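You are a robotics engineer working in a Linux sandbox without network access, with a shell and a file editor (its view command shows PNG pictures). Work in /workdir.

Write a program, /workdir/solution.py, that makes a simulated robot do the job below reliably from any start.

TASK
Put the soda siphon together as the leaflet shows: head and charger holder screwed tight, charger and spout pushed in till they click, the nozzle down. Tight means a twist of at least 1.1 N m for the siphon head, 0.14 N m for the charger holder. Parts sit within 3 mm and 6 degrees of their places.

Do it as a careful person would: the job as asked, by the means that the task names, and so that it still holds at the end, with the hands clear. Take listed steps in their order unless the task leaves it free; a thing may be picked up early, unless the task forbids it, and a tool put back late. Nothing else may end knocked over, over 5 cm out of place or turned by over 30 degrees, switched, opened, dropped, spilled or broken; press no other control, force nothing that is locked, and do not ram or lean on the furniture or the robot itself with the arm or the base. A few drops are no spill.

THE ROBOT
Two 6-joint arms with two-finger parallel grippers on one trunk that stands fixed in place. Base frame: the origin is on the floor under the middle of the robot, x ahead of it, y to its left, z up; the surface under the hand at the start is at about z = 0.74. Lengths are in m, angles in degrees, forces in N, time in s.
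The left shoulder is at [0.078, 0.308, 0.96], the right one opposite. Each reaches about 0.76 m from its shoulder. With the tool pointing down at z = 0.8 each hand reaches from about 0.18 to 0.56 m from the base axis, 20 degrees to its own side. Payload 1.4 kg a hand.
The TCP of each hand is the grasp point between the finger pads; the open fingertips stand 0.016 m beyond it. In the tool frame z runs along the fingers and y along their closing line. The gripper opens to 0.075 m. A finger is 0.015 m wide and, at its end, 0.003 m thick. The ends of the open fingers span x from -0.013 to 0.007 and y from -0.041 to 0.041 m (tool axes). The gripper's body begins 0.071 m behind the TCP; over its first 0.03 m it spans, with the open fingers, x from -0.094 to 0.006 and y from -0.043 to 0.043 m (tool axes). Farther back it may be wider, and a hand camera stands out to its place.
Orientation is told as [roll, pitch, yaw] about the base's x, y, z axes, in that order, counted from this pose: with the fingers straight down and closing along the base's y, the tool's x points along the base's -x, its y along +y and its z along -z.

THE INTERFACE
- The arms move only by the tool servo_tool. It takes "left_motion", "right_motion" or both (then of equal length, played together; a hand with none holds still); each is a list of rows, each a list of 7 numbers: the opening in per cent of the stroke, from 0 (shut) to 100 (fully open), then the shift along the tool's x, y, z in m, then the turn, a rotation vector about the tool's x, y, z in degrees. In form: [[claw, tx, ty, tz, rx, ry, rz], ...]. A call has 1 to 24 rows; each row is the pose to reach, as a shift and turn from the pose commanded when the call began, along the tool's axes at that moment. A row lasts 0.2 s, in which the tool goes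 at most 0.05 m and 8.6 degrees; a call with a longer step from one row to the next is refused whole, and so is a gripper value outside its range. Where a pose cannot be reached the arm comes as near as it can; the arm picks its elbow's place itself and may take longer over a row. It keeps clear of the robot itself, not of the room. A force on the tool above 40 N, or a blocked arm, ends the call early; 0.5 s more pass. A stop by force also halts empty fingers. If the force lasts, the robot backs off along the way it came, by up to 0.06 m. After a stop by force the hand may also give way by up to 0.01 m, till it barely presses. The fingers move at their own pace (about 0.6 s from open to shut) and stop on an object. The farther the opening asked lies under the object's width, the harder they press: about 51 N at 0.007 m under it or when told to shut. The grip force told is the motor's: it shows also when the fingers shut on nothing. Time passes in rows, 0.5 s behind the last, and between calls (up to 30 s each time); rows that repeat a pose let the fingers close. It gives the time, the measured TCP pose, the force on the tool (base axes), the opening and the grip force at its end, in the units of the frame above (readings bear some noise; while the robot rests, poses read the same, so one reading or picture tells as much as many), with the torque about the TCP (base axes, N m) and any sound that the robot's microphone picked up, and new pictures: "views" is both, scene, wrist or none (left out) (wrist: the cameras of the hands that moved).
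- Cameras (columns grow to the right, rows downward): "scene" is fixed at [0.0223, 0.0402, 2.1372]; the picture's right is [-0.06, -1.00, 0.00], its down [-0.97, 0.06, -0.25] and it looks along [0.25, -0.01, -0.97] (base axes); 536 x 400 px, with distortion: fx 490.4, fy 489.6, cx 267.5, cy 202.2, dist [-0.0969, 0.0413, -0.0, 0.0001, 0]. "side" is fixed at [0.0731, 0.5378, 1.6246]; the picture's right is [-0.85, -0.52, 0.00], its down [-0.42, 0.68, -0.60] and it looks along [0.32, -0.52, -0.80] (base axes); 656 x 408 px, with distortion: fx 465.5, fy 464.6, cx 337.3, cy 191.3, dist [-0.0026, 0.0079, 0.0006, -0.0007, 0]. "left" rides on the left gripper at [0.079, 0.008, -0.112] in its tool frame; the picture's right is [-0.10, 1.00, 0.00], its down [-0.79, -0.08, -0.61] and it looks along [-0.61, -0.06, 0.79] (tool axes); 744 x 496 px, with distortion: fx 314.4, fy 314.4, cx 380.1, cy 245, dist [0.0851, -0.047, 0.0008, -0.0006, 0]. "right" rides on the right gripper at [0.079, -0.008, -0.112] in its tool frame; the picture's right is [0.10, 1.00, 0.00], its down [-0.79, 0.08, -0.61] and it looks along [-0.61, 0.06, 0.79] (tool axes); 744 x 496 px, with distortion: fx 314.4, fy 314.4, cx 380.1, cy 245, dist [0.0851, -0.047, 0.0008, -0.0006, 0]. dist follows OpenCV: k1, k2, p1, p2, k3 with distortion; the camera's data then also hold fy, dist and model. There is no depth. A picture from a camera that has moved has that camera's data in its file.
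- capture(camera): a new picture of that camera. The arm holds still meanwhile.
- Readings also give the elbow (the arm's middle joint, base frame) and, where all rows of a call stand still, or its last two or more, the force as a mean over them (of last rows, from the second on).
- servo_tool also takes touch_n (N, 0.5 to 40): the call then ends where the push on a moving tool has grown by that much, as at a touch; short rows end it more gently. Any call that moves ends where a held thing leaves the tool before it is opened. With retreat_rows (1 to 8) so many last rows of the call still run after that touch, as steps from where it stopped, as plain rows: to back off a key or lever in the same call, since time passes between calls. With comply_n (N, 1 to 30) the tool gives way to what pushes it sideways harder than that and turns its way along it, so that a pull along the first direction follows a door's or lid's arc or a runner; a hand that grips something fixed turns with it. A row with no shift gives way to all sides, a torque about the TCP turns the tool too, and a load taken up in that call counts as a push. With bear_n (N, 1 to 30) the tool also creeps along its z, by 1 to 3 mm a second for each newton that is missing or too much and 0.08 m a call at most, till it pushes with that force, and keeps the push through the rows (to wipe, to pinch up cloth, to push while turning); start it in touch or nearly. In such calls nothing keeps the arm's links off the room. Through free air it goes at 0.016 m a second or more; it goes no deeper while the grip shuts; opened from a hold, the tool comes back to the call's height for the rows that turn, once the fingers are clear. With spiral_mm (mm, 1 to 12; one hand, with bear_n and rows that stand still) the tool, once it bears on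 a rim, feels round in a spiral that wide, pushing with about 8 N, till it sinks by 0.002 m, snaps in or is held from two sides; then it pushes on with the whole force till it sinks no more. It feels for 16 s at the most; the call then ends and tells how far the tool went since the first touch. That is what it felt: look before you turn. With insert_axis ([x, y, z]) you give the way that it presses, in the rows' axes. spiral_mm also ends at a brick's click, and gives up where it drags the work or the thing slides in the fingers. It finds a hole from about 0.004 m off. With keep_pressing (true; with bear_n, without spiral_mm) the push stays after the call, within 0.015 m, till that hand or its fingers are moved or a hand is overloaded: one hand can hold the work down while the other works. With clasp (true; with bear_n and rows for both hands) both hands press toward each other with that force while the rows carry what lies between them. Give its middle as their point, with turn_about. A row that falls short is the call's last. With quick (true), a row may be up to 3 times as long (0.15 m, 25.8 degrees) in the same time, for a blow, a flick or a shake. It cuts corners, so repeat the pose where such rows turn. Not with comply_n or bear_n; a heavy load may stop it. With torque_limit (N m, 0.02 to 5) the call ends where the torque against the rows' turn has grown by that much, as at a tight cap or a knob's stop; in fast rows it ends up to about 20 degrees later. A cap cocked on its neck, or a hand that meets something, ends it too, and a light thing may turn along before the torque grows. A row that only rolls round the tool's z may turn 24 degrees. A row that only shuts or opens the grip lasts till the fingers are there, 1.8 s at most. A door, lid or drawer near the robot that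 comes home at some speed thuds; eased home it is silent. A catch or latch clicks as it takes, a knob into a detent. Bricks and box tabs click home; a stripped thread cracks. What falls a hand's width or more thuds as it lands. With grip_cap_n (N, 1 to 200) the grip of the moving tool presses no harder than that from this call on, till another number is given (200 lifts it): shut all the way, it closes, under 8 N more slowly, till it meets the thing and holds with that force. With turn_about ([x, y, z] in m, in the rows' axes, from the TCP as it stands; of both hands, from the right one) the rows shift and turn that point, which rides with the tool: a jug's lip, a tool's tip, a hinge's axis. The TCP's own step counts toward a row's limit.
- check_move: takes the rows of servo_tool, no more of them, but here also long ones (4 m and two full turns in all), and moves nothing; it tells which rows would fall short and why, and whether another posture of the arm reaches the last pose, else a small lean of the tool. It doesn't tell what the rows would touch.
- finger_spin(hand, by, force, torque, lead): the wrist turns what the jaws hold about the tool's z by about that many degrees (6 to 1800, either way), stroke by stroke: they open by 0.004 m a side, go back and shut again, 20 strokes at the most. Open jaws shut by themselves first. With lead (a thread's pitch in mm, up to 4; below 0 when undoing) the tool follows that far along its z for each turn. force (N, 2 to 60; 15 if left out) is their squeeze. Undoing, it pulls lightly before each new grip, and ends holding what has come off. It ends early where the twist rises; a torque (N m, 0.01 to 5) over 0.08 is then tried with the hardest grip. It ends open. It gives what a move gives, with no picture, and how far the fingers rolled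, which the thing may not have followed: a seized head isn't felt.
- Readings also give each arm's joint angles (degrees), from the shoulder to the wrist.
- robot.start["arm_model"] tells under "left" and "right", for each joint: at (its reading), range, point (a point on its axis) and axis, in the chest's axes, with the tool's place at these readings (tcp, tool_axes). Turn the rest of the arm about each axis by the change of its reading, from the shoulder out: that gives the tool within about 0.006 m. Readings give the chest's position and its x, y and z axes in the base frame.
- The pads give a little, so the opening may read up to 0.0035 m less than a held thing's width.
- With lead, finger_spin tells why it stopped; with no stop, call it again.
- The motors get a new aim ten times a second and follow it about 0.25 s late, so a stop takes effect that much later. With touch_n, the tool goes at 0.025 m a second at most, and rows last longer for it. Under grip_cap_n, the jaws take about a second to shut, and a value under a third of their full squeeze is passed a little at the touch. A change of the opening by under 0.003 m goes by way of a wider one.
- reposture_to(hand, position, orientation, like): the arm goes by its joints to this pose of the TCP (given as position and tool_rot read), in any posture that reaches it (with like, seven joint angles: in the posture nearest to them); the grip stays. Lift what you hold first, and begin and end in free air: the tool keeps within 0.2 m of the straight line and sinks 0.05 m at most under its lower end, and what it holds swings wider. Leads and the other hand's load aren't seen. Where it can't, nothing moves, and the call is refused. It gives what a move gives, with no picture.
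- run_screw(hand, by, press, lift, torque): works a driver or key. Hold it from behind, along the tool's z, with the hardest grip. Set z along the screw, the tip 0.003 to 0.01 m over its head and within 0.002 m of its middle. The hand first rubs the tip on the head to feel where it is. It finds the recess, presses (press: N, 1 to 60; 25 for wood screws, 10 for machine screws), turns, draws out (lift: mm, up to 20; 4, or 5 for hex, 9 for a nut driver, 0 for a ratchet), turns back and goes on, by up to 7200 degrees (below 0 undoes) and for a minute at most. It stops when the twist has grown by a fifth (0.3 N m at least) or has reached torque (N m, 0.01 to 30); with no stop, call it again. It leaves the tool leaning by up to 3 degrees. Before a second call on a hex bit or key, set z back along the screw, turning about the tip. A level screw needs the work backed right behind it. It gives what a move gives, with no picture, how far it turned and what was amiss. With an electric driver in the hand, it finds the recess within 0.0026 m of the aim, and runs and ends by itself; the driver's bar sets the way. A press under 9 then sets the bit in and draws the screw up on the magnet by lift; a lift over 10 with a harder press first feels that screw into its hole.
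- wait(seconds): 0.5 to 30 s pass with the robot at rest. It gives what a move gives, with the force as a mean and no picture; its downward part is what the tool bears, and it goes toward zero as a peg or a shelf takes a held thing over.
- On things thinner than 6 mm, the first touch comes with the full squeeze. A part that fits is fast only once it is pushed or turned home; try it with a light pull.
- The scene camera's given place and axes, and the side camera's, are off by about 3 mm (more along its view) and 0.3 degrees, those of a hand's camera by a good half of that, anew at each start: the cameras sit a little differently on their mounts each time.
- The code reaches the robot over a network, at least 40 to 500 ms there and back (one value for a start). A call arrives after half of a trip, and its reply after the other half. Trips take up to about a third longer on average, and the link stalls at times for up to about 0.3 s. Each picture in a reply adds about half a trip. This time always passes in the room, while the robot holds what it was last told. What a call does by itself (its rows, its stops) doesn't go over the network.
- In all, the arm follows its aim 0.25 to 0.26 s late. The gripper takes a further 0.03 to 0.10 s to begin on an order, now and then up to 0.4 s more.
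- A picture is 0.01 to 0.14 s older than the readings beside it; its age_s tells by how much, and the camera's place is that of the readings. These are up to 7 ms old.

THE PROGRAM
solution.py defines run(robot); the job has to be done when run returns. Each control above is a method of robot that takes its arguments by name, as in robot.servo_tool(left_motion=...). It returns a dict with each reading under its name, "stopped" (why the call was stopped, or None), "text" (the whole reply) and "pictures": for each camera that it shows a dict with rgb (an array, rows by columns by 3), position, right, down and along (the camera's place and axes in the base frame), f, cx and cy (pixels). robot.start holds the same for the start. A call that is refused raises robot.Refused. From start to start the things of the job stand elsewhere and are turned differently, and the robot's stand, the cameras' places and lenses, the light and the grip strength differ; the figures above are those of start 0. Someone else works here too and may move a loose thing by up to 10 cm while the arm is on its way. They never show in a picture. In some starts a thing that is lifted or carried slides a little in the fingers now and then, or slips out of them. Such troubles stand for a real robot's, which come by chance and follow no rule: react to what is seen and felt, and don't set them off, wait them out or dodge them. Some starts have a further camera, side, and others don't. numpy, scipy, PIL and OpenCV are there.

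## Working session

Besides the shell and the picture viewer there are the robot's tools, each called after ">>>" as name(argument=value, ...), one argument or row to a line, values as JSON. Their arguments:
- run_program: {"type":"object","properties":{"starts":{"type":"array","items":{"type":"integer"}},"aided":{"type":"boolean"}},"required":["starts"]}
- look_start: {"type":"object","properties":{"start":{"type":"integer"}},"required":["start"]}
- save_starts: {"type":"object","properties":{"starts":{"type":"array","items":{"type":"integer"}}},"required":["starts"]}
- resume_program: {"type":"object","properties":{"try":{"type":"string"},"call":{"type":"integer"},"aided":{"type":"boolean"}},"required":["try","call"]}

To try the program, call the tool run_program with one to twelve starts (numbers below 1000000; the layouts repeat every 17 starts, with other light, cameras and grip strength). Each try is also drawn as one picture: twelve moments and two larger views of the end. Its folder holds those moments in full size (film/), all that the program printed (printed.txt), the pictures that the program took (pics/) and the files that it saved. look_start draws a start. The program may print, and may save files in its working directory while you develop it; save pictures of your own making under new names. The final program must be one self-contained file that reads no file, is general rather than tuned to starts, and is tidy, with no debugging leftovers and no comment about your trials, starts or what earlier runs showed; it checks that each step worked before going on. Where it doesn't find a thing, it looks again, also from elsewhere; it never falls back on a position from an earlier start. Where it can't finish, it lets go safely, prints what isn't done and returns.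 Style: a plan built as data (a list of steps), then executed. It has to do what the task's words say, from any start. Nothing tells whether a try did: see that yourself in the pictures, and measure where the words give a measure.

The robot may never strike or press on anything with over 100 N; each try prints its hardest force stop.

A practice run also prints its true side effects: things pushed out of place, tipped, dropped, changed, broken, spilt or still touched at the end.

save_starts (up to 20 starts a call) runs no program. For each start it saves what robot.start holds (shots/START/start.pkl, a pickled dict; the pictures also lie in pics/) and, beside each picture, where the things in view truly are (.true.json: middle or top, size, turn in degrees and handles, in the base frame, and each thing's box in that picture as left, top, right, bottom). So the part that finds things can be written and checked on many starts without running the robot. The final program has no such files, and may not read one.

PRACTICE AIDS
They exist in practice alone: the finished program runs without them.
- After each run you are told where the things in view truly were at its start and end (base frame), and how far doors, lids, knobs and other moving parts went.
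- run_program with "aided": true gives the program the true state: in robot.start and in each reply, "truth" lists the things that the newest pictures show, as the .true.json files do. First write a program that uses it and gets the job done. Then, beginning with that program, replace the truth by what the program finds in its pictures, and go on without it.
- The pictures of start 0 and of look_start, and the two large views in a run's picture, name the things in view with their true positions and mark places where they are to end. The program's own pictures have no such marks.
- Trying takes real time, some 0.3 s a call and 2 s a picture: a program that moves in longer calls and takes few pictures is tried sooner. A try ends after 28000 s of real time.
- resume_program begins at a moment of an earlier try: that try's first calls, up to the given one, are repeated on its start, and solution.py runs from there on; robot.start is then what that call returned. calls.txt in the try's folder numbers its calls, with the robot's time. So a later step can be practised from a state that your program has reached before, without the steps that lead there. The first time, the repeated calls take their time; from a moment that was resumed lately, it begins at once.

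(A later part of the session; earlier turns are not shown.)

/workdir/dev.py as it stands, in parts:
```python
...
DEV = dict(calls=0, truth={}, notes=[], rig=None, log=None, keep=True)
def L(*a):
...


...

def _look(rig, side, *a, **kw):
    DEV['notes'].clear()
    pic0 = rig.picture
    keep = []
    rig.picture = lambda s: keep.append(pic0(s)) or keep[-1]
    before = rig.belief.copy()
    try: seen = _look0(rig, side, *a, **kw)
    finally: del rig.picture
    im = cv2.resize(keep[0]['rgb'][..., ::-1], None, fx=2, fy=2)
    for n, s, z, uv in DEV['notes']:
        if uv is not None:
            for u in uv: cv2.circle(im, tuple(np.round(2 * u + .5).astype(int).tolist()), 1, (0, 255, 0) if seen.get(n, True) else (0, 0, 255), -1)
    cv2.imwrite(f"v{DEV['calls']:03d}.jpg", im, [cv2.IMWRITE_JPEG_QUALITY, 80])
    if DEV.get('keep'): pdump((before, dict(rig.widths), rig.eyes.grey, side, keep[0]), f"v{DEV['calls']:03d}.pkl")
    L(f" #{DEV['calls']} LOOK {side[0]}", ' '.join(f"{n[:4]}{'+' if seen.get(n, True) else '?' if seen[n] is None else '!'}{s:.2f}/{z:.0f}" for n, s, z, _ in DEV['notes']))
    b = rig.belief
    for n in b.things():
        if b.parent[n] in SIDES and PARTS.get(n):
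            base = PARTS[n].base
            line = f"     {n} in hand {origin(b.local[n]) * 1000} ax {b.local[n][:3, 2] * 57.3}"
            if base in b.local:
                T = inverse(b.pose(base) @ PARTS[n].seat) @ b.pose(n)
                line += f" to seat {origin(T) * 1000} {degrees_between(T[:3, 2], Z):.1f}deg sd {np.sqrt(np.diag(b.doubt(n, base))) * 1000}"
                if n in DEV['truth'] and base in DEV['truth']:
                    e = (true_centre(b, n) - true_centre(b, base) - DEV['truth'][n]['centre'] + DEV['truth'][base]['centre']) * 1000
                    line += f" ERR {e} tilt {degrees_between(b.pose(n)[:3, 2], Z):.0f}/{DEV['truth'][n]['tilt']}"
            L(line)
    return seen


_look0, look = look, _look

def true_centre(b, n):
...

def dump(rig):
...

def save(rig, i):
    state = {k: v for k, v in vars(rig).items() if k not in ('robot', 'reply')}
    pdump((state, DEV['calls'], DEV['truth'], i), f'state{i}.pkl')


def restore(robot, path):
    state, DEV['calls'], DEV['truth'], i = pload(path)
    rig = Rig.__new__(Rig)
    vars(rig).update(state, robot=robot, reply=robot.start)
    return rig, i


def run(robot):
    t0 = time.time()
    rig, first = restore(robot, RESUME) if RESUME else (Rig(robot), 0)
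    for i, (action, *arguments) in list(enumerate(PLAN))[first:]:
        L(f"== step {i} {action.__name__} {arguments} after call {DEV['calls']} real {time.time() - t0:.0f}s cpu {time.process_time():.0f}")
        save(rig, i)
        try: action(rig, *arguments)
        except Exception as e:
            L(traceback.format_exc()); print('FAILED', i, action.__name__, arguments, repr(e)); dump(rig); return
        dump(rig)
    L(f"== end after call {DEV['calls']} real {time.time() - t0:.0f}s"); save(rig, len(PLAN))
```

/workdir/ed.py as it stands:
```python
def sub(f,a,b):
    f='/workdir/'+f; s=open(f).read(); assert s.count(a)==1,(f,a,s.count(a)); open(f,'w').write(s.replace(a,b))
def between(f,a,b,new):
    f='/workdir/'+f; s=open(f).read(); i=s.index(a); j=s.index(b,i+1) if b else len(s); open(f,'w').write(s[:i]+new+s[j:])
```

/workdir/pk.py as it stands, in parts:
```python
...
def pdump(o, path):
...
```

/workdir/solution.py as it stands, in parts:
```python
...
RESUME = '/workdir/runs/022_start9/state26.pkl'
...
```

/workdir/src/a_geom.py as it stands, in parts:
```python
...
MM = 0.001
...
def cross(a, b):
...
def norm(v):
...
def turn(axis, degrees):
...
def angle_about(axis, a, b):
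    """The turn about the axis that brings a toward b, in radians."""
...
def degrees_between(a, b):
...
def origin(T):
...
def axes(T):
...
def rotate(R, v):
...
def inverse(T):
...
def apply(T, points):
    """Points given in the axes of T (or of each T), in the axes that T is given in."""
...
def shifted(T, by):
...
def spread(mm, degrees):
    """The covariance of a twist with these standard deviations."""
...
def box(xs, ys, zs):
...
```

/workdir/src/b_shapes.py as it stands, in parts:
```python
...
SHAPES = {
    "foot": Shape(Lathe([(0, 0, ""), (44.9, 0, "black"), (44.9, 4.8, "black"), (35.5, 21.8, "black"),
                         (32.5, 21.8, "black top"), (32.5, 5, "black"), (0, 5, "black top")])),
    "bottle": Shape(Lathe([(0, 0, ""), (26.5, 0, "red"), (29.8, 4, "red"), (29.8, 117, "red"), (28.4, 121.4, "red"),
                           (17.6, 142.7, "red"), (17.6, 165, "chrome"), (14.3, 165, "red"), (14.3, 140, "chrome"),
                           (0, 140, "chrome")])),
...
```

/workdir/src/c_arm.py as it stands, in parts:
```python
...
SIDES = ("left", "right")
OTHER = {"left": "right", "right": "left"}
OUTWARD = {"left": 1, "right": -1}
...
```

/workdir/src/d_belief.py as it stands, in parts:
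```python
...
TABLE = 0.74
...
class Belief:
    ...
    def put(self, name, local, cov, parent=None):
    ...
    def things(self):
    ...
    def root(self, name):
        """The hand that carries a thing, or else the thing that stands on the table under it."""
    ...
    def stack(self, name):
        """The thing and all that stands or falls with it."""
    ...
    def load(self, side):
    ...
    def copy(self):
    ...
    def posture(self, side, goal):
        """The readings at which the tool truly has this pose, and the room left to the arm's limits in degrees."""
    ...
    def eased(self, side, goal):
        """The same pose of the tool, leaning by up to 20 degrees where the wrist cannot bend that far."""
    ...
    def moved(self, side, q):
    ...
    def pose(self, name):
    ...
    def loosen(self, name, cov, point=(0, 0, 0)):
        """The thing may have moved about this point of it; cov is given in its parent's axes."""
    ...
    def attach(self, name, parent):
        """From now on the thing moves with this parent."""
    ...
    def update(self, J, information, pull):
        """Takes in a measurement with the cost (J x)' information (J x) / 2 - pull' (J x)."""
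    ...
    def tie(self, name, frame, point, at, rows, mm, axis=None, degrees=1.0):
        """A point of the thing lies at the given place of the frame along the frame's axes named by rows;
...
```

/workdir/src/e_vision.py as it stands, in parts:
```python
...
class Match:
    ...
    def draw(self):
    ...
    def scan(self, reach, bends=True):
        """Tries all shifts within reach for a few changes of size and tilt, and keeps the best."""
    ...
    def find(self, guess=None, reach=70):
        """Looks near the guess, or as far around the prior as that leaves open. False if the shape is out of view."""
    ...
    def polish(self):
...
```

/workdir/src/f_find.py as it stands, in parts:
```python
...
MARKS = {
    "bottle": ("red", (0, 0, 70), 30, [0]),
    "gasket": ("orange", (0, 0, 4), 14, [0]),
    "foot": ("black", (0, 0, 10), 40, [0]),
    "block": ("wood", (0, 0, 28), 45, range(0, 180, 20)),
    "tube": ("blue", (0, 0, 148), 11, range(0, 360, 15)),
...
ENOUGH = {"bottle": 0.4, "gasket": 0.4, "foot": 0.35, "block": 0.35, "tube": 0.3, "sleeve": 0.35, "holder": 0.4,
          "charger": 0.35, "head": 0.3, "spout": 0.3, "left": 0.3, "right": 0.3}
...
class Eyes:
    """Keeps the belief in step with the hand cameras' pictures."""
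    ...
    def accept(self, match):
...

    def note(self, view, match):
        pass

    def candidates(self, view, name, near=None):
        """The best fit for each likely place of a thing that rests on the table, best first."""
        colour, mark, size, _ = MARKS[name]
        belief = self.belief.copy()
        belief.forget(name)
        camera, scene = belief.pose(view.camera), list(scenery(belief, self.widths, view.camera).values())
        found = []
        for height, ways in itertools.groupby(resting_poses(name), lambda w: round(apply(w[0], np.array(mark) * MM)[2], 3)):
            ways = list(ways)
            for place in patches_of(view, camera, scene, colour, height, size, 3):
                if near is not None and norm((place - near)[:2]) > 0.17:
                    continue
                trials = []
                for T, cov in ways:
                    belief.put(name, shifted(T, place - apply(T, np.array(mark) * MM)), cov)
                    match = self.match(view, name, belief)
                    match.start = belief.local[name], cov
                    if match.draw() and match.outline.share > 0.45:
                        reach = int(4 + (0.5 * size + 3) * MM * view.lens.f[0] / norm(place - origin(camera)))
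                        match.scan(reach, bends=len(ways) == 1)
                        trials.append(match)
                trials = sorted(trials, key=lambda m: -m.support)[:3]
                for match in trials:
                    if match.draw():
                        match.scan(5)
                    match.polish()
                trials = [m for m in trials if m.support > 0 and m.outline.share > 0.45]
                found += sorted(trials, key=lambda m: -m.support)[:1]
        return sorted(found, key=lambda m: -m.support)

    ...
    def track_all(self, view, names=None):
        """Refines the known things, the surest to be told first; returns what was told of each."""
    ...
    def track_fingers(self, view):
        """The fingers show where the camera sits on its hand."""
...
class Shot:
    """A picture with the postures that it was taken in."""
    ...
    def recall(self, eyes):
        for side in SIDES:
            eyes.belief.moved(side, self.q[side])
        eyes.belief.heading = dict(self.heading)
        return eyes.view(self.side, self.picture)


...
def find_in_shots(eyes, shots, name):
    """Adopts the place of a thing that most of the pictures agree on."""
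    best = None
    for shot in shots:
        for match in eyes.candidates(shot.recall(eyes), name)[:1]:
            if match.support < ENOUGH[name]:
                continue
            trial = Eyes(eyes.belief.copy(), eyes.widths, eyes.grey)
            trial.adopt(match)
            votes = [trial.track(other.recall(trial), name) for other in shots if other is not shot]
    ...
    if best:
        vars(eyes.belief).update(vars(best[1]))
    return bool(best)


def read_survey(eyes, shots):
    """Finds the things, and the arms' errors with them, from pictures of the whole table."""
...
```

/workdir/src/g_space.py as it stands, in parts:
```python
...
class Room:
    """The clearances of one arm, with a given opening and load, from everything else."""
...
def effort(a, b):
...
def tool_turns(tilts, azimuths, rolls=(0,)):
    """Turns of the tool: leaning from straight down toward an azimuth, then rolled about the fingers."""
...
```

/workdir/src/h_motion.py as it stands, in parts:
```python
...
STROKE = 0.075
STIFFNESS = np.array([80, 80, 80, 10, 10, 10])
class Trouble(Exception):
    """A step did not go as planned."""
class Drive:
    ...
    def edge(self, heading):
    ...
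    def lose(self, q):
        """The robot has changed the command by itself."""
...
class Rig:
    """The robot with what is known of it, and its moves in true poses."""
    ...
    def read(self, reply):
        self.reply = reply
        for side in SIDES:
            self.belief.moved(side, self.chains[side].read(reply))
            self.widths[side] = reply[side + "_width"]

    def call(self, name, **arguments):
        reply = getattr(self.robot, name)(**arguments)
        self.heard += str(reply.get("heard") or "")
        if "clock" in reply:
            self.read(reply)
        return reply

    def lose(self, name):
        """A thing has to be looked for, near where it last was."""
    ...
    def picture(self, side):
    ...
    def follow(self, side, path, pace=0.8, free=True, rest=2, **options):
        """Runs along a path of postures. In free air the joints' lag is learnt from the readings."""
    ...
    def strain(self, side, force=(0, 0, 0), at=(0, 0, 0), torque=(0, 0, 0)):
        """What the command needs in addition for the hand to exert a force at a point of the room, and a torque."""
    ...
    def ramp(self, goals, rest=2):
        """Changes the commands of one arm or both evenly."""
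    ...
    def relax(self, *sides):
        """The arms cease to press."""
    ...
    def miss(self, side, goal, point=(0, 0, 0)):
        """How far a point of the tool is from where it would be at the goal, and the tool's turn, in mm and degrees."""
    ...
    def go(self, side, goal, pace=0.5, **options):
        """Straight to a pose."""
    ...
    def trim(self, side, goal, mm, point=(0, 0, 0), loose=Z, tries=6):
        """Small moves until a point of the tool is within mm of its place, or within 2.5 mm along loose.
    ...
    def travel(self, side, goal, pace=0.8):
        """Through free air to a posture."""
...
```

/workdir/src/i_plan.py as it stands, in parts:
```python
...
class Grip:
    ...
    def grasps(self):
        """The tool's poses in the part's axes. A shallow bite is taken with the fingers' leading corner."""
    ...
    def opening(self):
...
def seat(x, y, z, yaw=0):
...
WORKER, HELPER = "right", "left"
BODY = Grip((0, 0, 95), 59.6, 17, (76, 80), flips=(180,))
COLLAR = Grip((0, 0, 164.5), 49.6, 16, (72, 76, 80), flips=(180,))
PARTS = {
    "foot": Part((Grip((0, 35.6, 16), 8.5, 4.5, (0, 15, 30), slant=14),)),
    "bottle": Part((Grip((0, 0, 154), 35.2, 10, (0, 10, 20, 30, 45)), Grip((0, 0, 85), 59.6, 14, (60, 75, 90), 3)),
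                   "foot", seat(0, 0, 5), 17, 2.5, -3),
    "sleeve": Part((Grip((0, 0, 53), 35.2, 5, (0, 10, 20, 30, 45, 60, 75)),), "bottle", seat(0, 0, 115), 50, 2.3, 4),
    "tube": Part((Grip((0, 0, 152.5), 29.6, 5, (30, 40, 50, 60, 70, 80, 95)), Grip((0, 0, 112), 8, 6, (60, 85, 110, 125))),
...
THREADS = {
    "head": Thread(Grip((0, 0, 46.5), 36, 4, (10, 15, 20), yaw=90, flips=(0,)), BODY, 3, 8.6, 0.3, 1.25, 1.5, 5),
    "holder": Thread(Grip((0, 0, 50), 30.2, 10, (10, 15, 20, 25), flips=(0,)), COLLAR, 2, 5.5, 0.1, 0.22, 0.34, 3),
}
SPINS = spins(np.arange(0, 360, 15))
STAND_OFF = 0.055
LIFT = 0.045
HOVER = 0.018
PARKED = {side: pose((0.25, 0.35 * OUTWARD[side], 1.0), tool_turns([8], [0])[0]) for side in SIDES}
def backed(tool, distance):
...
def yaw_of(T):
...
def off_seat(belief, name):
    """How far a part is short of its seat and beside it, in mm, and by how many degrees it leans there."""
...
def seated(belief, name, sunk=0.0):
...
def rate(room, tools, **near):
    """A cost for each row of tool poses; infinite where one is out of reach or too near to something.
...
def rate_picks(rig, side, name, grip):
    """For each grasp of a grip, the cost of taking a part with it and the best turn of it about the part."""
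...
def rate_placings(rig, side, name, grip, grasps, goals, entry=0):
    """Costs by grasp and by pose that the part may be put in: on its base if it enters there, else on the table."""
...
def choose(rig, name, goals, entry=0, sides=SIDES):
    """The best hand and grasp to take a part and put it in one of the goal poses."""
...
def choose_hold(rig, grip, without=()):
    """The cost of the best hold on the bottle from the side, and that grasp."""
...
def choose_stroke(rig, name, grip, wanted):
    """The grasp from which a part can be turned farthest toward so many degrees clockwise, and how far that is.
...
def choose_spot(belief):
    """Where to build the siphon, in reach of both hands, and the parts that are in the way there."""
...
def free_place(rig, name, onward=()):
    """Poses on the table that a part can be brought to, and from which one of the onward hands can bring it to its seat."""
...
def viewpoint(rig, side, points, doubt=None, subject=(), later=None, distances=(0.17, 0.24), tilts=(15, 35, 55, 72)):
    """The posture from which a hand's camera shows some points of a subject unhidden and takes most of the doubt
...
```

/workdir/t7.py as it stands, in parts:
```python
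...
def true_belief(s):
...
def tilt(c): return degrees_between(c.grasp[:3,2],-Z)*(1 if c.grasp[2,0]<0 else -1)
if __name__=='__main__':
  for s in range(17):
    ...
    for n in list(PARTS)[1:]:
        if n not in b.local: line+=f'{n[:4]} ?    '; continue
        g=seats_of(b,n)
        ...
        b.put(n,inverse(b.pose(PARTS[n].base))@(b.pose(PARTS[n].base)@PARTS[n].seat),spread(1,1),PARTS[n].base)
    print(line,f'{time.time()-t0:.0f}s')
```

```bash
cd /workdir; cat > src/j_job.py <<'E'


# ---------------------------------------------------------------- looking round

SURVEY = [(0.25, 0.32, 0, 0), (0.38, 0.33, 12, 0), (0.38, 0.17, 15, 30), (0.26, 0.13, 0, 10)]
RESTLESS = spread((0.25, 0.25, 0.02), (0.02, 0.02, 0.1))
PUSHED = spread((2.5, 2.5, 0.1), (0.1, 0.1, 2))
SLIPPED = spread(1.2, (2, 5, 2))


def park(rig, side):
    """A free hand goes out of the way."""
    goal = rig.belief.posture(side, PARKED[side])[0]
    if side not in rig.grips and effort(rig.belief.q[side], goal) > 8:
        rig.travel(side, goal)


def survey(rig):
    """Both hands photograph the table in turn."""
    belief, shots = rig.belief, []
    for side in sorted(SIDES, key=lambda s: -abs(belief.pose(s)[1, 3])):
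        park(rig, side)
    for side in SIDES:
        for x, y, tilt, yaw in SURVEY:
            tool = pose((x, y * OUTWARD[side], 0.99), tool_turns([tilt], [-yaw * OUTWARD[side]])[0])
            rig.travel(side, belief.posture(side, tool)[0])
            shots.append(Shot(rig.eyes, side, rig.picture(side)))
        park(rig, side)
    read_survey(rig.eyes, shots)
    rig.missing = {name: origin(belief.pose("leaflet")) - 0.18 * X for name in MARKS if name not in belief.local}


def look(rig, side, name=None):
    """Takes a picture and brings the belief up to date. Tells whether the thing named is seen, or None if unsure."""
    belief = rig.belief
    view = rig.eyes.view(side, rig.picture(side))
    for thing in belief.things():
        if belief.parent[thing] is None and thing != "leaflet":
            belief.loosen(thing, RESTLESS)
    rig.eyes.track_fingers(view)
    seen = rig.eyes.track_all(view)
    return name and (seen[name] or rig.eyes.track_widely(view, name) or seen[name])


def locate(rig, name):
    """Looks for a thing from one place after another, first where it last was."""
    belief, last, shots = rig.belief, rig.missing[name], []
    hold(rig, None)
    middle = origin(belief.pose("leaflet")) - 0.18 * X
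    places = [middle + (x, y, 0) for x in (-0.1, 0.08) for y in np.arange(-0.3, 0.31, 0.12)]
    for place in [np.r_[last[:2], TABLE]] + sorted(places, key=lambda p: norm(p - last)):
        points = place + np.array(box((-0.04, 0.04), (-0.04, 0.04), (0.02,)))
        side = min(SIDES, key=lambda s: -place[1] * OUTWARD[s])
        if not shots:
            for hand in SIDES:
                rise(rig, hand)
        park(rig, OTHER[side])
        q = viewpoint(rig, side, points, distances=(0.33, 0.4), tilts=(8, 22, 35))
        if q is not None:
            rig.travel(side, q)
            shots.append(Shot(rig.eyes, side, rig.picture(side)))
            rig.eyes.track_all(shots[-1].recall(rig.eyes))
            if len(shots) > 1 and find_in_shots(rig.eyes, shots[:-4:-1], name):
                del rig.missing[name]
                return
    raise Trouble(f"the {name} is nowhere to be seen")


def rise(rig, side):
    """A low hand goes straight up, as far as there is room."""
    hand, room = rig.belief.pose(side), Room(rig.belief, rig.widths, side)
    goals = rig.belief.eased(side, shifted(hand, np.arange(0.03, 0.97 - hand[2, 3], 0.03)[:, None] * Z))
    if len(goals):
        free = np.isfinite(np.cumsum(rate(room, goals[:, None])))
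        if free.any():
            rig.go(side, goals[free][-1])


# ---------------------------------------------------------------- taking and putting

def grasp(rig, side, name, grip, taken):
    """Brings the open hand to a part, watching it, and shuts the fingers on it."""
    belief = rig.belief
    tool = lambda back: backed(belief.pose(name) @ taken, back)
    rig.claw[side] = grip.opening() / STROKE * 100
    rig.travel(side, belief.posture(side, belief.eased(side, tool(STAND_OFF)))[0])
    belief.loosen(belief.root(name), PUSHED)
    for back, pace in ((0.012, 0.35), (0, 0.2)):
        expected, seen = origin(tool(0)), look(rig, side, name)
        if seen is False or (back and not seen):
            back_off(rig, side)
            if belief.parent[name] is None:
                rig.lose(name)
            raise Trouble(f"the {name} is not where it was")
        if norm(origin(tool(0)) - expected) > 0.02:
            raise Trouble(f"the {name} has moved")
        rig.go(side, belief.eased(side, tool(back)) if back else tool(0), pace)
    rig.trim(side, tool(0), 1.2, tries=3)
    rig.grip(side, 0)
    if not -5 < rig.widths[side] / MM - grip.width < 3.5:
        let_go(rig, side, grip.opening())
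        raise Trouble(f"the fingers did not close on the {name}")
    rig.grips[side] = grip


def back_off(rig, side):
    hand = rig.belief.pose(side)
    for goal in (rig.belief.eased(side, backed(hand, 0.04)), shifted(hand, 0.04 * Z)):
        if rig.belief.posture(side, goal)[1] > 0:
            return rig.go(side, goal, 0.3)


def let_go(rig, side, width):
    rig.grips.pop(side, None)
    rig.grip(side, width)
    back_off(rig, side)


def hold(rig, grip):
    """The helping hand steadies the siphon with this grip; with None it lets go."""
    belief = rig.belief
    if rig.grips.get(HELPER) is grip or belief.load(HELPER):
        return
    if HELPER in rig.grips:
        let_go(rig, HELPER, rig.grips[HELPER].opening())
    if grip:
        cost, taken = choose_hold(rig, grip)
        if not np.isfinite(cost):
            raise Trouble("the helping hand cannot get at the siphon")
        park(rig, WORKER)
        grasp(rig, HELPER, "bottle", grip, taken)
    belief.loosen("foot", PUSHED)
    belief.loosen("bottle", spread((0.5, 0.5, 0.1), 0.7))
    look(rig, HELPER)


def take(rig, name, choice):
    """Lifts a part."""
    belief, side, grip = rig.belief, choice.side, choice.grip
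    if not np.isfinite(choice.cost):
        raise Trouble(f"no hand can take the {name} to its place")
    park(rig, OTHER[side])
    belief.local[name] = belief.local[name] @ choice.spin
    grasp(rig, side, name, grip, choice.grasp)
    lift, middle = LIFT + bool(belief.parent[name]) * PARTS[name].entry * MM, apply(choice.grasp, grip.middle())
    belief.attach(name, side)
    belief.loosen(name, spread((0.7, 3, 0.5), (2, 1, 2)), middle)
    belief.tie(name, side, middle, (0, 0, 0), [1], 0.3)
    rig.go(side, shifted(belief.pose(side), lift * Z), pace=0.3)
    check_hold(rig, side)


def check_hold(rig, side):
    """Sees how the part lies in the fingers now."""
    belief, name = rig.belief, rig.belief.load(side)
    belief.loosen(name, SLIPPED, apply(inverse(belief.local[name]), rig.grips[side].middle()))
    look(rig, side, name)


def rate_held(rig, side, goals, entry):
    name = rig.belief.load(side)
    return rate_placings(rig, side, name, rig.grips[side], inverse(rig.belief.local[name])[None], goals, entry)[0]


def hover(rig, side, frame, seats, entry):
    """Carries a held part to just before the best of its seats; returns the tool's pose as a function of the way left."""
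    belief, name = rig.belief, rig.belief.load(side)
    cost = rate_held(rig, side, belief.pose(frame) @ seats, entry)
    if not np.isfinite(cost.min()):
        raise Trouble(f"the {name} cannot be put down as it is held")
    chosen = seats[cost.argmin()]
    out = -np.array(PARTS[name].way) if entry else axes(chosen).T @ Z
    tool = lambda left: belief.pose(frame) @ chosen @ pose(out * left * MM) @ inverse(belief.local[name])
    rig.travel(side, belief.posture(side, tool(entry + HOVER / MM))[0])
    if frame:
        belief.loosen(belief.root(frame), PUSHED)
    check_hold(rig, side)
    return tool


def set_down(rig, side, goals):
    """Puts a held part on the table."""
    belief, name = rig.belief, rig.belief.load(side)
    tool = hover(rig, side, None, goals, 0)
    rig.go(side, tool(4), pace=0.3)
    rig.go(side, tool(-1), pace=0.15, free=False)
    belief.attach(name, None)
    let_go(rig, side, (rig.grips[side].width + 12) * MM)
    belief.loosen(name, spread(2, 3))
    if goals[0][2, 2] > 0.99:
        belief.tie(name, None, (0, 0, 0), (0, 0, TABLE), [2], 0.1, (Z, Z), 0.1)
    if look(rig, side, name) is False:
        rig.lose(name)
        raise Trouble(f"the {name} did not stay where it was put")


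def move(rig, name, goals):
    """Puts a part elsewhere on the table."""
    choice = choose(rig, name, goals)
    take(rig, name, choice)
    set_down(rig, choice.side, goals)


# ---------------------------------------------------------------- fitting

def doubt_across(belief, name):
    """The covariance of a part's leading end against its base, across its way and in the room's axes."""
    part = PARTS[name]
    way = rotate(axes(part.seat), part.way)
    across = axes(belief.pose(part.base)) @ (np.eye(3) - np.outer(way, way))
    return across @ belief.doubt(name, part.base) @ across.T


def watch(rig, side, name, later):
    """A free hand goes where its camera shows best how a part meets its base."""
    belief = rig.belief
    if side in rig.grips:
        return
    points = np.array([origin(belief.pose(name)), apply(belief.pose(name), SHAPES[name].centre)])
    doubt = doubt_across(belief, name)
    q = viewpoint(rig, side, points, doubt * (3 * MM) ** 2 / np.trace(doubt), belief.stack(PARTS[name].base), later)
    if q is not None:
        rig.claw[side] = 100.0
        rig.travel(side, q)
        look(rig, side)


def line_up(rig, side, name, tool):
    """Moves and looks until the part's leading end is right before its seat."""
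    belief, part, other = rig.belief, PARTS[name], OTHER[side]
    way, left = rotate(axes(belief.pose(name)), part.way), part.entry + 4
    watch(rig, other, name, belief.posture(side, tool(0))[0])
    rig.go(side, tool(left), pace=0.3)
    for slack in np.linspace(1, 1.6, 7):
        rig.trim(side, tool(left), part.play / 4, origin(belief.local[name]), way, tries=4)
        look(rig, side, name)
        look(rig, other)
        off, angle = rig.miss(side, tool(left), origin(belief.local[name]))
        if np.sqrt(np.linalg.eigvalsh(doubt_across(belief, name))[-1]) > slack * (0.35 + part.play / 3.5) * MM:
            watch(rig, other, name, belief.posture(side, tool(0))[0])
        elif norm(cross(off, way)) < slack * part.play / 2.5 and angle < 2 * slack:
            return
    raise Trouble(f"the {name} does not line up with its place")


def enter(rig, side, name, tool):
    """Leads the part home, seeing on the way that it does go in."""
    belief, part = rig.belief, PARTS[name]
    for left, pace in ((part.entry - 8, 0.12), (part.over, 0.25)):
        rig.go(side, tool(left), pace, free=False)
        belief.loosen(name, SLIPPED / 9, apply(inverse(belief.local[name]), rig.grips[side].middle()))
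        look(rig, side)
        look(rig, OTHER[side])
        mouth = inverse(belief.pose(part.base) @ part.seat) @ origin(pose(origin(belief.pose(name))) @ np.eye(4)[:, 3:].repeat(4, 1))
        if False:
            raise Trouble(f"the {name} does not go in")


def press_home(rig, side, name):
    """Pushes harder and harder until the part clicks, while the other hand pushes back."""
    belief, other = rig.belief, OTHER[side]
    way, at = rotate(axes(belief.pose(name)), PARTS[name].way), origin(belief.pose(name))
    slack = {hand: rig.drives[hand].command for hand in SIDES}
    for push in np.arange(3, 19, 3)[:, None] * way:
        clicked = "snap" in rig.heard
        back = rig.strain(other, -push, at) + rig.strain(other, push * Z, origin(belief.pose("bottle")))
        if not rig.ramp({side: slack[side] + rig.strain(side, push, at), other: slack[other] + back}) or clicked:
            break
    rig.ramp({side: belief.q[side] + rig.drives[side].trail[:, 0], other: slack[other]})
    if "snap" not in rig.heard:
        raise Trouble(f"the {name} does not click")


def settle(belief, name, rows=(0, 1, 2)):
    """The part is known to sit on its base."""
    part = PARTS[name]
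    mouth = -np.array(part.way) * part.entry * MM
    belief.tie(name, part.base, mouth, apply(part.seat, mouth), list(rows), 0.7, (Z, Z), 1.0)


def insert(rig, side, name):
    """Puts a held part on its base, and sees that it sits there."""
    belief, part = rig.belief, PARTS[name]
    tool = hover(rig, side, part.base, part.seats(), part.entry)
    try:
        line_up(rig, side, name, tool)
        rig.heard = ""
        enter(rig, side, name, tool)
        if part.snaps:
            press_home(rig, side, name)
    except Trouble:
        if belief.load(side):
            rig.go(side, tool(part.entry + 10), pace=0.2)
        raise
    belief.attach(name, part.base)
    let_go(rig, side, (rig.grips[side].width + 12) * MM)
    belief.local[name] = belief.local[name] @ pose(np.array(part.way) * max(part.over, 0) * 0.7 * MM)
    belief.loosen(name, spread((0.7, 0.7, 2 + part.over / 3), 2), -np.array(part.way) * part.entry * MM)
    if not part.snaps:
        if not any([look(rig, side, name), look(rig, OTHER[side], name)]):
            rig.lose(name)
        if not seated(belief, name):
            raise Trouble(f"the {name} does not sit in its place")
    settle(belief, name)


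# ---------------------------------------------------------------- screwing

def wind(rig, name, thread, degrees):
    """Turns a gripped part clockwise along its thread until it is tight, or by so many degrees.
    Returns how far it went before it began to bind, and the greatest twist."""
    belief, drive, sense = rig.belief, rig.drives[WORKER], np.sign(degrees)
    hand, axis = belief.pose(WORKER), pose(origin(belief.pose(name)))

    def postures(angles):
        screw = pose(-np.outer(2 + thread.pitch * angles / 360, Z) * MM, turn(Z, -sense * angles))
        return belief.posture(WORKER, axis @ screw @ inverse(axis) @ hand)[0]

    aim, went, careful, twists = 0.0, 0.0, 0, [0.0]
    while aim < abs(degrees) and max(twists) < thread.aim and np.sum(np.array(twists) > thread.enough) < 5:
        last, aim = aim, min(aim + (thread.step if careful else 50), abs(degrees))
        if careful:
            done = rig.ramp({WORKER: drive.command + np.diff(postures(np.array([last, aim])), axis=0)[0]})
        else:
            done = rig.follow(WORKER, postures(np.linspace(last, aim, 6)[1:]), 0.6, free=False,
                              torque_limit=thread.snug + 0.04)
        turned = (40 - sense * np.degrees(angle_about(Z, hand[:3, 1], belief.pose(WORKER)[:3, 1]))) % 360 - 40
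        twists.append(rig.reply[WORKER + "_ft_torque"][2] - drive.edge(1)[5] * STIFFNESS[5])
        careful = 3 if not done or twists[-1] > thread.snug else max(careful - 1, 0)
        aim = aim if done else max(turned, last + 1)
        went = turned if max(twists[:-1]) < 0.5 else went
    return sense * went, max(twists)


def stroke(rig, name, thread, wanted):
    """Takes hold of a part on its thread, turns it and lets go; returns the greatest twist."""
    belief = rig.belief
    taken, degrees = choose_stroke(rig, name, thread.grip, wanted)
    grasp(rig, WORKER, name, thread.grip, taken)
    turned, twist = wind(rig, name, thread, degrees)
    rig.relax(WORKER)
    sunk = min(thread.pitch * turned / 360, max(off_seat(belief, name)[0] + thread.travel, 0))
    belief.local[name] = belief.local[name] @ seat(0, 0, -sunk, -turned)
    belief.loosen(name, spread((0.3, 0.3, 0.7), (0.5, 0.5, 4 + 6 * twist)))
    belief.loosen("foot", PUSHED)
    settle(belief, name, (0, 1))
    let_go(rig, WORKER, thread.grip.opening())
    look(rig, WORKER, name)
    return twist


# ---------------------------------------------------------------- the steps

def find_all(rig):
    for name in list(rig.missing):
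        locate(rig, name)


def place_foot(rig):
    """Clears a spot that both hands reach well, and stands the foot on it."""
    belief = rig.belief
    rig.spot, in_the_way = choose_spot(belief)
    for name in in_the_way:
        move(rig, name, free_place(rig, name))
    if norm(rig.spot - origin(belief.pose("foot"))) > 0.008:
        move(rig, "foot", pose(rig.spot) @ SPINS)
    if norm(rig.spot - origin(belief.pose("foot"))) > 0.012:
        raise Trouble("the foot is not on its spot")


def fit(rig, name):
    """Brings a part to its seat, by way of another place on the table if no one grasp will do."""
    belief, part = rig.belief, PARTS[name]
    sides = (WORKER,) if part.hold else SIDES
    seats = lambda: belief.pose(part.base) @ part.seats()
    if belief.parent[name] in SIDES and not np.isfinite(rate_held(rig, belief.parent[name], seats(), part.entry).min()):
        set_down(rig, belief.parent[name], free_place(rig, name, sides))
    if belief.parent[name] not in SIDES:
        if seated(belief, name) and not part.snaps:
            return
        if choose(rig, name, seats(), part.entry, sides).cost > 25:
            hold(rig, None)
            move(rig, name, free_place(rig, name, sides))
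        hold(rig, part.hold)
        take(rig, name, choose(rig, name, seats(), part.entry, sides))
    insert(rig, belief.parent[name], name)


def screw(rig, name):
    """Turns a part, stroke by stroke, until it is tight and all the way down."""
    thread = THREADS[name]
    hold(rig, thread.hold)
    if not any(stroke(rig, name, thread, 360) >= thread.enough for _ in range(14)):
        raise Trouble(f"the {name} does not get tight")
    look(rig, HELPER)
    if not seated(rig.belief, name, thread.travel):
        raise Trouble(f"the {name} binds before it is down")


def swivel(rig):
    """Turns the whole siphon until its lever points to the helping hand, which then can hold it by the collar."""
    belief = rig.belief
    hold(rig, None)
    park(rig, HELPER)
    along = (belief.pose("bottle") @ choose_hold(rig, COLLAR, without=["head"])[1])[:3, 2]
    yaw = np.clip(np.degrees(np.arctan2(along[0], -along[1])), -55, -25)
    for _ in range(4):
        by = (yaw_of(belief.pose("head")) - yaw + 180) % 360 - 180
        if abs(by) < 7:
            return
        stroke(rig, "head", dataclasses.replace(THREADS["head"], pitch=0), by)
    raise Trouble("the siphon does not turn")


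def stand_clear(rig):
    hold(rig, None)
    for side in SIDES:
        park(rig, side)


def tidy_up(rig, keep=()):
    """After a mishap: the hands give up what the step does not need, and what is lost is looked for."""
    belief = rig.belief
    for side, grip in list(rig.grips.items()):
        if belief.load(side) and belief.load(side) not in keep:
            set_down(rig, side, free_place(rig, belief.load(side)))
        elif side == WORKER and not belief.load(side):
            rig.relax(side)
            let_go(rig, side, grip.opening())
    find_all(rig)
E
cat > src/k_main.py <<'E'


PLAN = [
    ("look over the table", survey),
    ("stand the foot in the middle", place_foot),
    ("set the bottle in the foot", fit, "bottle"),
    ("put the sleeve in the neck", fit, "sleeve"),
    ("put the riser tube in", fit, "tube"),
    ("lay the gasket on the tube", fit, "gasket"),
    ("set the head on the bottle", fit, "head"),
    ("screw the head tight", screw, "head"),
    ("turn the siphon toward the hands", swivel),
    ("push the spout in", fit, "spout"),
    ("push the charger in", fit, "charger"),
    ("set the holder over the charger", fit, "holder"),
    ("screw the holder tight", screw, "holder"),
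    ("take the hands away", stand_clear),
]
TRIES = 6


def attempt(rig, action, arguments):
    """Tries a step until it works; False if it does not."""
    for _ in range(TRIES):
        try:
            tidy_up(rig, arguments)
            action(rig, *arguments)
            return True
        except Trouble as trouble:
            print(f"Trouble: {trouble}.")
    return False


def run(robot):
    rig = Rig(robot)
    for number, (_, action, *arguments) in enumerate(PLAN):
        if not attempt(rig, action, arguments):
            rig.missing.clear()
            attempt(rig, stand_clear, ())
            print("Not done:", "; ".join(step[0] for step in PLAN[number:]))
            return
    print("The siphon is put together.")
E
python3 - <<'E'
from ed import *
between('src/j_job.py','        mouth = inverse(belief.pose(part.base) @ part.seat) @ origin','def press_home','''        off = apply(inverse(belief.pose(part.base) @ part.seat), origin(belief.pose(name))) / MM
        if -off @ part.way > max(left, 0) + 5 or (left > part.over and norm(cross(off, np.array(part.way))) > part.play + 2):
            raise Trouble(f"the {name} does not go in")


''')
sub('src/f_find.py','''    def note(self, view, match):''','''    def track_widely(self, view, name):
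        """Seeks a thing that has moved more than was thought: on the table, in the fingers or on its base."""
        trial, parent = self.belief.copy(), self.belief.parent[name]
        trial.loosen(name, spread((12, 12, 0.1), (0.1, 0.1, 12)) if parent is None else
                     spread((4, 1, 4), (4, 10, 4)) if parent in SIDES else spread((2, 2, 5), (5, 5, 15)), SHAPES[name].centre)
        match = self.match(view, name, trial)
        if not match.find():
            return False
        if match.draw():
            match.scan(6)
        match.polish()
        self.note(view, match)
        if match.support < ENOUGH[name] + 0.05 or match.outline.share < 0.35 or norm(match.z) > 4.5:
            return False
        self.belief.P = trial.P
        self.accept(match)
        return True

    def note(self, view, match):''')
sub('src/f_find.py','''    best = None
    for shot in shots:
        for match in eyes.candidates''','''    best, now = None, Shot(eyes, None, None)
    for shot in shots:
        for match in eyes.candidates''')
sub('src/f_find.py','''        vars(eyes.belief).update(vars(best[1]))
''','''        vars(eyes.belief).update(vars(best[1]))
    now.recall(eyes)
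''')
sub('src/f_find.py','''        return eyes.view(self.side, self.picture)''','''        return self.picture and eyes.view(self.side, self.picture)''')
between('src/f_find.py','''    for side in SIDES:
        belief.moved(side, now.q[side])''',None,'''    now.recall(eyes)
''')
sub('src/f_find.py','''                if near is not None and norm((place - near)[:2]) > 0.17:
                    continue
''','''                if name == "spout" and "block" in belief.local and norm(place - origin(belief.pose("block"))) > 0.1:
                    continue
''')
sub('src/f_find.py','def candidates(self, view, name, near=None):','def candidates(self, view, name):')
sub('src/h_motion.py','''        reply = getattr(self.robot, name)(**arguments)
''','''        try:
            reply = getattr(self.robot, name)(**arguments)
        except self.robot.Refused as refusal:
            raise Trouble(f"the robot refused a call ({refusal})") from None
''')
# dev wrapper
between('dev.py','def _look(','_look0, look','''def _look(rig, side, name=None):
    DEV['notes'].clear()
    pic0 = rig.picture
    keep = []
    rig.picture = lambda s: keep.append(pic0(s)) or keep[-1]
    before = rig.belief.copy()
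    try: result = _look0(rig, side, name)
    finally: del rig.picture
    seen = DEV['seen']
    im = cv2.resize(keep[0]['rgb'][..., ::-1], None, fx=2, fy=2)
    for n, s, z, uv in DEV['notes']:
        if uv is not None:
            for u in uv: cv2.circle(im, tuple(np.round(2 * u + .5).astype(int).tolist()), 1, (0, 255, 0) if seen.get(n, True) else (0, 0, 255), -1)
    cv2.imwrite(f"v{DEV['calls']:03d}.jpg", im, [cv2.IMWRITE_JPEG_QUALITY, 70])
    if DEV.get('keep'): pdump((before, dict(rig.widths), rig.eyes.grey, side, {k: v for k, v in keep[0].items() if k != 'rgb'}, cv2.imencode('.jpg', keep[0]['rgb'], [cv2.IMWRITE_JPEG_QUALITY, 97])[1]), f"v{DEV['calls']:03d}.pkl")
    L(f" #{DEV['calls']} LOOK {side[0]} {name or ''}={result}", ' '.join(f"{n[:4]}{'+' if seen.get(n, True) else '?' if seen[n] is None else '!'}{s:.2f}/{z:.0f}" for n, s, z, _ in DEV['notes']))
    b = rig.belief
    for n in b.things():
        if b.parent[n] in SIDES and PARTS.get(n):
            base = PARTS[n].base
            line = f"     {n} in hand {origin(b.local[n]) * 1000} ax {b.local[n][:3, 2] * 57.3}"
            if base in b.local:
                T = inverse(b.pose(base) @ PARTS[n].seat) @ b.pose(n)
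                line += f" to seat {origin(T) * 1000} {degrees_between(T[:3, 2], Z):.1f}deg sd {np.sqrt(np.diag(b.doubt(n, base))) * 1000}"
                if n in DEV['truth'] and base in DEV['truth']:
                    e = (true_centre(b, n) - true_centre(b, base) - DEV['truth'][n]['centre'] + DEV['truth'][base]['centre']) * 1000
                    line += f" ERR {e} tilt {degrees_between(b.pose(n)[:3, 2], Z):.0f}/{DEV['truth'][n]['tilt']}"
            L(line)
    return result


def _track_all(self, *a, **kw):
    DEV['seen'] = _track_all0(self, *a, **kw)
    return DEV['seen']


_track_all0, Eyes.track_all = Eyes.track_all, _track_all


def _wind(rig, name, thread, degrees):
    r = _wind0(rig, name, thread, degrees)
    t = DEV['truth'].get(name)
    L(f"   WIND {name} plan {degrees:.0f} went {r[0]:.0f} twist {r[1]:.2f} friction {rig.drives[WORKER].edge(1)[5] * 10:.2f} short {off_seat(rig.belief, name)[0]:.1f}", (t['yaw'], t['foot_top_z'][0], t['tilt']) if t else '')
    return r


_wind0, wind = wind, _wind


def _take(rig, name, c):
    L(f"   TAKE {name} {c.side} cost {c.cost:.1f} grip {c.grip.at} tilt {degrees_between(c.grasp[:3, 2], -Z):.0f} up {c.grasp[2, 0]:.1f}")
    return _take0(rig, name, c)


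_take0, take = take, _take
''')
between('dev.py','def run(robot):',None,'''def attempt(rig, action, arguments):
    for k in range(TRIES):
        try:
            tidy_up(rig, arguments)
            action(rig, *arguments)
            return True
        except Trouble as trouble:
            where = traceback.extract_tb(trouble.__traceback__)
            L(f"!! TROUBLE after call {DEV['calls']}: {trouble} <", ' '.join(f.name for f in where[1:] if f.name[0] != '_'))
            dump(rig)
            save(rig, f"{DEV['step']}_{DEV['calls']}", DEV['step'])
            print(f"#{DEV['calls']} {trouble}")
    return False


def run(robot):
    t0 = time.time()
    rig, first = restore(robot, RESUME) if RESUME else (Rig(robot), 0)
    for i, (_, action, *arguments) in list(enumerate(PLAN))[first:]:
        L(f"== step {i} {action.__name__} {arguments} after call {DEV['calls']} real {time.time() - t0:.0f}s cpu {time.process_time():.0f}")
        DEV['step'] = i
        save(rig, i, i)
        try: ok = attempt(rig, action, arguments)
        except Exception as e:
            L(traceback.format_exc()); print('CRASH', i, action.__name__, arguments, repr(e)); dump(rig); return
        dump(rig)
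        if not ok:
            L('== FAILED'); print('FAILED', i, action.__name__, arguments); return
    L(f"== end after call {DEV['calls']} real {time.time() - t0:.0f}s"); save(rig, len(PLAN), len(PLAN))
''')
sub('dev.py','''def save(rig, i):''','''def save(rig, tag, i):''')
sub('dev.py',"""i), f'state{i}.pkl')""","""i), f'state{tag}.pkl')""")
sub('dev.py','''    vars(rig).update(state, robot=robot, reply=robot.start)
''','''    vars(rig).update(state, robot=robot, reply=robot.start)
    known = [BODY, COLLAR] + [g for p in PARTS.values() for g in p.grips] + [t.grip for t in THREADS.values()]
    rig.grips = {s: min(known, key=lambda k: (k != g, k.at != g.at)) for s, g in rig.grips.items()}
''')
E
cat > t17.py <<'E'
# offline dry run of the planner on true layouts
from t7 import *
LEAF={0:(.59,-.07),5:(.56,-.06),9:(.58,-.09)}
def fake(s):
    rig=true_belief(s); rig.grips={}; b=rig.belief
    if 'leaflet' not in b.local: b.put('leaflet',pose((*LEAF[s],TABLE)),spread(0,0))
    return rig
def putat(b,n,T): b.put(n,T,spread(1,1))
def dohold(rig,grip):
    b=rig.belief; rig.grips.pop(HELPER,None); b.moved(HELPER,b.posture(HELPER,PARKED[HELPER])[0]); rig.widths[HELPER]=.075
    if grip is None: return ''
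    c,g=choose_hold(rig,grip); T=b.pose('bottle')@g
    if np.isfinite(c): rig.grips[HELPER]=grip; b.moved(HELPER,b.posture(HELPER,T)[0]); rig.widths[HELPER]=grip.width*MM
    return f"H{c:.1f}@{np.degrees(np.arctan2(T[1,2],T[0,2])):.0f}/{degrees_between(T[:3,2],-Z):.0f} "
def strokes(rig,n):
    b=rig.belief; out=[]; L0=b.local[n]
    for y in range(0,180,30) if n=='head' else [0]:
        b.local[n]=L0@seat(0,0,-4,y)
        try: out.append(int(choose_stroke(rig,n,THREADS[n].grip,360)[1]))
        except Trouble: out.append(0)
    b.local[n]=L0@seat(0,0,-THREADS[n].travel); return f'S{out} '
def dry(s):
    rig=fake(s); b=rig.belief; t0=time.time()
    rig.spot,away=choose_spot(b); line=f'{s:2d} spot {rig.spot[0]*100:.0f},{rig.spot[1]*100:.0f} '
    def mv(n,goals):
        c=choose(rig,n,goals); putat(b,n,goals[0]); return f"mv {n[:4]} {c.side[0]}{c.cost:.1f}>{goals[0][0,3]*100:.0f},{goals[0][1,3]*100:.0f} "
    for n in away: line+=mv(n,free_place(rig,n))
    if norm(rig.spot-origin(b.pose('foot')))>.008: line+=mv('foot',pose(rig.spot)@SPINS)
    line+='| '
    for n in list(PARTS)[1:]:
        p=PARTS[n]; sides=(WORKER,) if p.hold else SIDES
        if n not in b.local: line+=f'{n[:4]} ? '; b.put(n,p.seat,spread(1,1),p.base); continue
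        if n=='spout':
            dohold(rig,None); al=(b.pose('bottle')@choose_hold(rig,COLLAR,without=['head'])[1])[:3,2]; y0=np.degrees(np.arctan2(al[0],-al[1])); y=np.clip(y0,-55,-25)
            b.local['head']=b.local['head']@seat(0,0,0,y-yaw_of(b.pose('head'))); line+=f'yaw {y0:.0f} '+dohold(rig,COLLAR)
        g=b.pose(p.base)@p.seats(); c=choose(rig,n,g,p.entry,sides)
        if c.cost>25:
            line+=f'({c.cost:.0f}) '
            try: line+=mv(n,free_place(rig,n,sides)); c=choose(rig,n,g,p.entry,sides)
            except Trouble as e: line+='NOPLACE '
        line+=f'{n[:4]} {c.side[0]}{tilt(c):.0f}:{c.cost:.0f} '
        b.put(n,p.seat,spread(1,1),p.base)
        if n=='head': line+=dohold(rig,BODY)
        if n in THREADS: line+=strokes(rig,n)
    print(line,f'{time.time()-t0:.0f}s',flush=True)
if __name__=='__main__':
    for s in map(int,sys.argv[1:]): dry(s)
E
(python3 t17.py 0 1 2 3 4 5 6 7 8 > o1.txt 2>&1 &) ; python3 t17.py 9 10 11 12 13 14 15 16 > o2.txt 2>&1; sleep 20; cat o1.txt o2.txt
```

```text
 0 spot 31,-11 mv foot r0.9>31,-11 | bott l20:1 slee l20:1 tube l-60:3 gask l20:1 head r-10:3 H0.1@-135/76 S[165, 195, 225, 75, 105, 135] yaw -36 H0.5@-126/72 spou r-0:1 char r10:1 hold r20:2 S[230]  3s
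 1 spot 28,3 mv foot l0.9>28,3 | bott l-0:0 slee r10:1 tube r30:1 gask l-0:0 head r20:1 H0.1@-120/76 S[150, 180, 210, 230, 90, 120] yaw -27 H0.5@-117/72 spou r-0:1 char r20:2 hold r30:2 S[160]  2s
 2 spot 31,-3 mv bott r0.0>47,-36 mv foot l0.9>31,-3 | bott r-0:0 slee r10:1 tube r-70:14 gask l10:1 head r20:1 H0.2@-123/76 S[155, 185, 215, 225, 95, 125] yaw -30 H0.5@-120/72 spou r15:1 char r20:1 hold r30:2 S[190]  5s
 3 spot 35,-9 mv foot l0.9>35,-9 | bott r-0:0 slee r-10:1 (inf) mv tube r6.2>25,15 tube l80:3 gask l20:1 head r10:1 H0.2@-120/76 S[170, 200, 230, 80, 110, 140] yaw -39 H0.5@-129/72 spou r15:1 char r20:1 hold r60:4 S[195]  6s
 4 spot 34,-3 mv foot l0.9>34,-3 | bott l10:1 slee l-10:3 tube r-60:3 gask r10:1 head r20:1 H0.2@-120/76 S[160, 190, 220, 70, 100, 130] yaw -27 H0.5@-117/72 spou r15:1 char r45:9 hold r-30:3 S[155]  2s
 5 spot 31,-3 mv head l0.0>37,20 mv foot l0.9>31,-3 | bott l20:1 slee r10:1 tube l-70:8 gask r-0:0 head l20:1 H0.2@-123/76 S[155, 185, 215, 225, 95, 125] yaw -30 H0.5@-120/72 spou r15:1 char r-10:2 hold r30:2 S[190]  6s
 6 spot 29,-4 mv tube l0.1>26,27 mv foot l0.9>29,-4 | bott l-0:0 slee r10:1 tube l80:3 gask l10:1 head r10:1 H0.2@-126/76 S[155, 185, 215, 225, 95, 125] yaw -33 H0.5@-123/72 spou r15:1 char r20:1 hold r30:2 S[215]  4s
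 7 spot 28,-6 mv tube l0.1>32,12 mv foot l0.9>28,-6 | bott l-0:0 slee r-0:1 tube l-70:3 gask r-10:1 head r-10:5 H0.2@-123/76 S[155, 185, 215, 225, 95, 125] yaw -36 H0.5@-126/72 spou r-0:1 char r10:1 hold r30:3 S[230]  4s
 8 spot 30,-0 mv foot r0.9>30,-0 | bott l10:1 slee r10:1 tube r80:3 gask r-0:1 head r20:1 H0.2@-120/76 S[155, 185, 215, 230, 95, 125] yaw -30 H0.5@-120/72 spou r15:1 char r20:1 hold r30:2 S[165]  2s
 9 spot 35,-9 | bott l20:1 slee r10:1 (inf) mv tube l1.6>35,5 tube l80:3 gask r-0:0 head r10:1 H0.2@-127/76 S[170, 200, 225, 80, 110, 140] yaw -31 H0.5@-121/72 spou r15:1 char r20:1 hold r30:2 S[180]  5s
10 spot 28,0 mv foot l0.9>28,0 | bott l-10:1 slee l10:1 tube l80:3 gask l-0:0 head r20:1 H0.1@-123/76 S[150, 180, 210, 230, 90, 120] yaw -30 H0.5@-120/72 spou r15:2 char r20:1 hold r30:2 S[185]  2s
11 spot 25,-0 mv foot r1.6>25,-0 | bott l-0:0 slee l10:1 tube r-50:3 gask l-0:0 head r10:1 H0.1@-126/76 S[145, 175, 205, 225, 85, 115] yaw -33 H0.5@-123/72 (inf) NOPLACE spou r-0:inf char r20:1 hold r30:2 S[210]  6s
12 spot 39,-10 mv head r0.0>22,11 mv foot l0.9>39,-10 | bott l30:2 slee l30:2 tube r-60:10 gask l-30:3 (inf) NOPLACE head l-0:inf Hinf@0/76 S[175, 205, 230, 85, 115, 145] yaw -30 H0.5@-120/72 spou r-0:3 char r20:1 hold r30:2 S[160]  11s
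13 spot 27,-5 | bott l-0:0 slee r10:1 tube r-60:3 gask r-0:0 head r10:1 H0.2@-121/76 S[155, 185, 215, 225, 95, 125] yaw -37 H0.5@-127/72 spou r15:1 char r-20:2 (inf) mv hold r5.1>24,-36 hold r30:2 S[225]  6s
14 spot 33,-4 mv slee l0.0>34,15 mv foot l0.9>33,-4 | bott l10:1 slee l20:1 tube r-70:3 gask l20:1 head r10:1 H0.2@-123/76 S[160, 190, 220, 70, 100, 130] yaw -30 H0.5@-120/72 spou r-0:2 char r20:1 hold r30:2 S[175]  4s
15 spot 34,-2 mv tube l1.4>30,17 mv foot l0.9>34,-2 | bott l-0:0 slee r-10:2 tube l80:3 gask l-30:2 head r-10:2 H0.2@-114/76 S[160, 190, 220, 230, 100, 130] yaw -27 H0.5@-117/72 spou r-0:1 char r20:1 hold r30:5 S[160]  4s
16 spot 28,1 mv foot l0.9>28,1 | bott r-0:0 slee r10:1 tube r60:3 gask l-0:0 head r20:1 H0.0@-123/76 S[150, 180, 210, 230, 90, 120] yaw -30 H0.5@-120/72 spou r15:1 char r20:1 hold r30:2 S[175]  2s
```

```bash
cd /workdir; cat > t18.py <<'E'
from t17 import *
for s,n in ((11,'spout'),(3,'spout'),(13,'holder'),(13,'charger')):
    rig=fake(s); b=rig.belief
    print(s,n,origin(b.pose(n)),yaw_of(b.pose(n)),'block',yaw_of(b.pose('block')))
    for grip in PARTS[n].grips:
        print(' tilts',grip.tilts); print('  pick',fmt(rate_picks(rig,'right',n,grip)[0]))
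        if n=='spout':
            T=b.pose(n)@grip.grasps(); q,room=b.posture('right',T); print('  room',fmt(room)); print(np.degrees(q).round()[[0,1,6,7,8,9]])
E
python3 t18.py; python3 -c "
import pickle,numpy as np
st=pickle.load(open('/workdir/shots/0/start.pkl','rb'));print(st['arm_model']['right']['range'])"
```

```text
11 spout [ 0.22 -0.33  0.79] -110.0 block -110.0
 tilts (0, 15, -15, 30, -30, 45, -45)
  pick   .   1   .   1   .   6   .   1   .   .   .   .   .   .
  room  17  22  11  29  17  18  -6  38  22  17 -23  37  29   6
[[-20.  -6. 158.  29.  90.  90.]
 [ 10.  -0. 153.  28.  90. -60.]
 [ 11.   5. 148.  44. 115. 124.]
 [ 27.  26. 137.  41. 109. -39.]
 [-47.  15. 153.  27.  64.  60.]
 [-21.  -6. 158.  29.  60. -91.]]
3 spout [ 0.24 -0.34  0.79] -83.0 block -83.0
 tilts (0, 15, -15, 30, -30, 45, -45)
  pick   0   1   1   3   0   2   1   6   1   .   .   .   .   .
  room  25  20  21  21  31  14  21  25  39  -2   6  33  37 -19
[[ -19.    2.  150.   28.   90.   64.]
 [   8.   -2.  155.   28.   90.  -89.]
 [   9.   -2.  154.   29.  120.   93.]
 [  33.   18.  150.   28.  116.  -61.]
 [ -37.   26.  136.   41.   69.   42.]
 [ -20.    7.  146.   42.   64. -120.]]
13 holder [ 0.18 -0.23  0.74] -86.0 block -63.0
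 tilts (0, 10, 20, 30, 45, 60, 75)
  pick   5   5   .   5   .   .   .   .   .   .   .   .   .   .
13 charger [ 0.2  -0.3   0.74] -37.0 block -63.0
 tilts (0, 10, 20, 30, 45)
  pick   0   0   .   0   .   1   .   5   .   7
 tilts (30, 45, 60, 75)
  pick   .   4   .   6   .   .   .   .
[[-148.0, 173.0], [-88.0, 118.0], [0.0, 0.0], [2.0, 175.0], [-88.0, 88.0], [2.0, 178.0], [-118.0, 118.0]]
```

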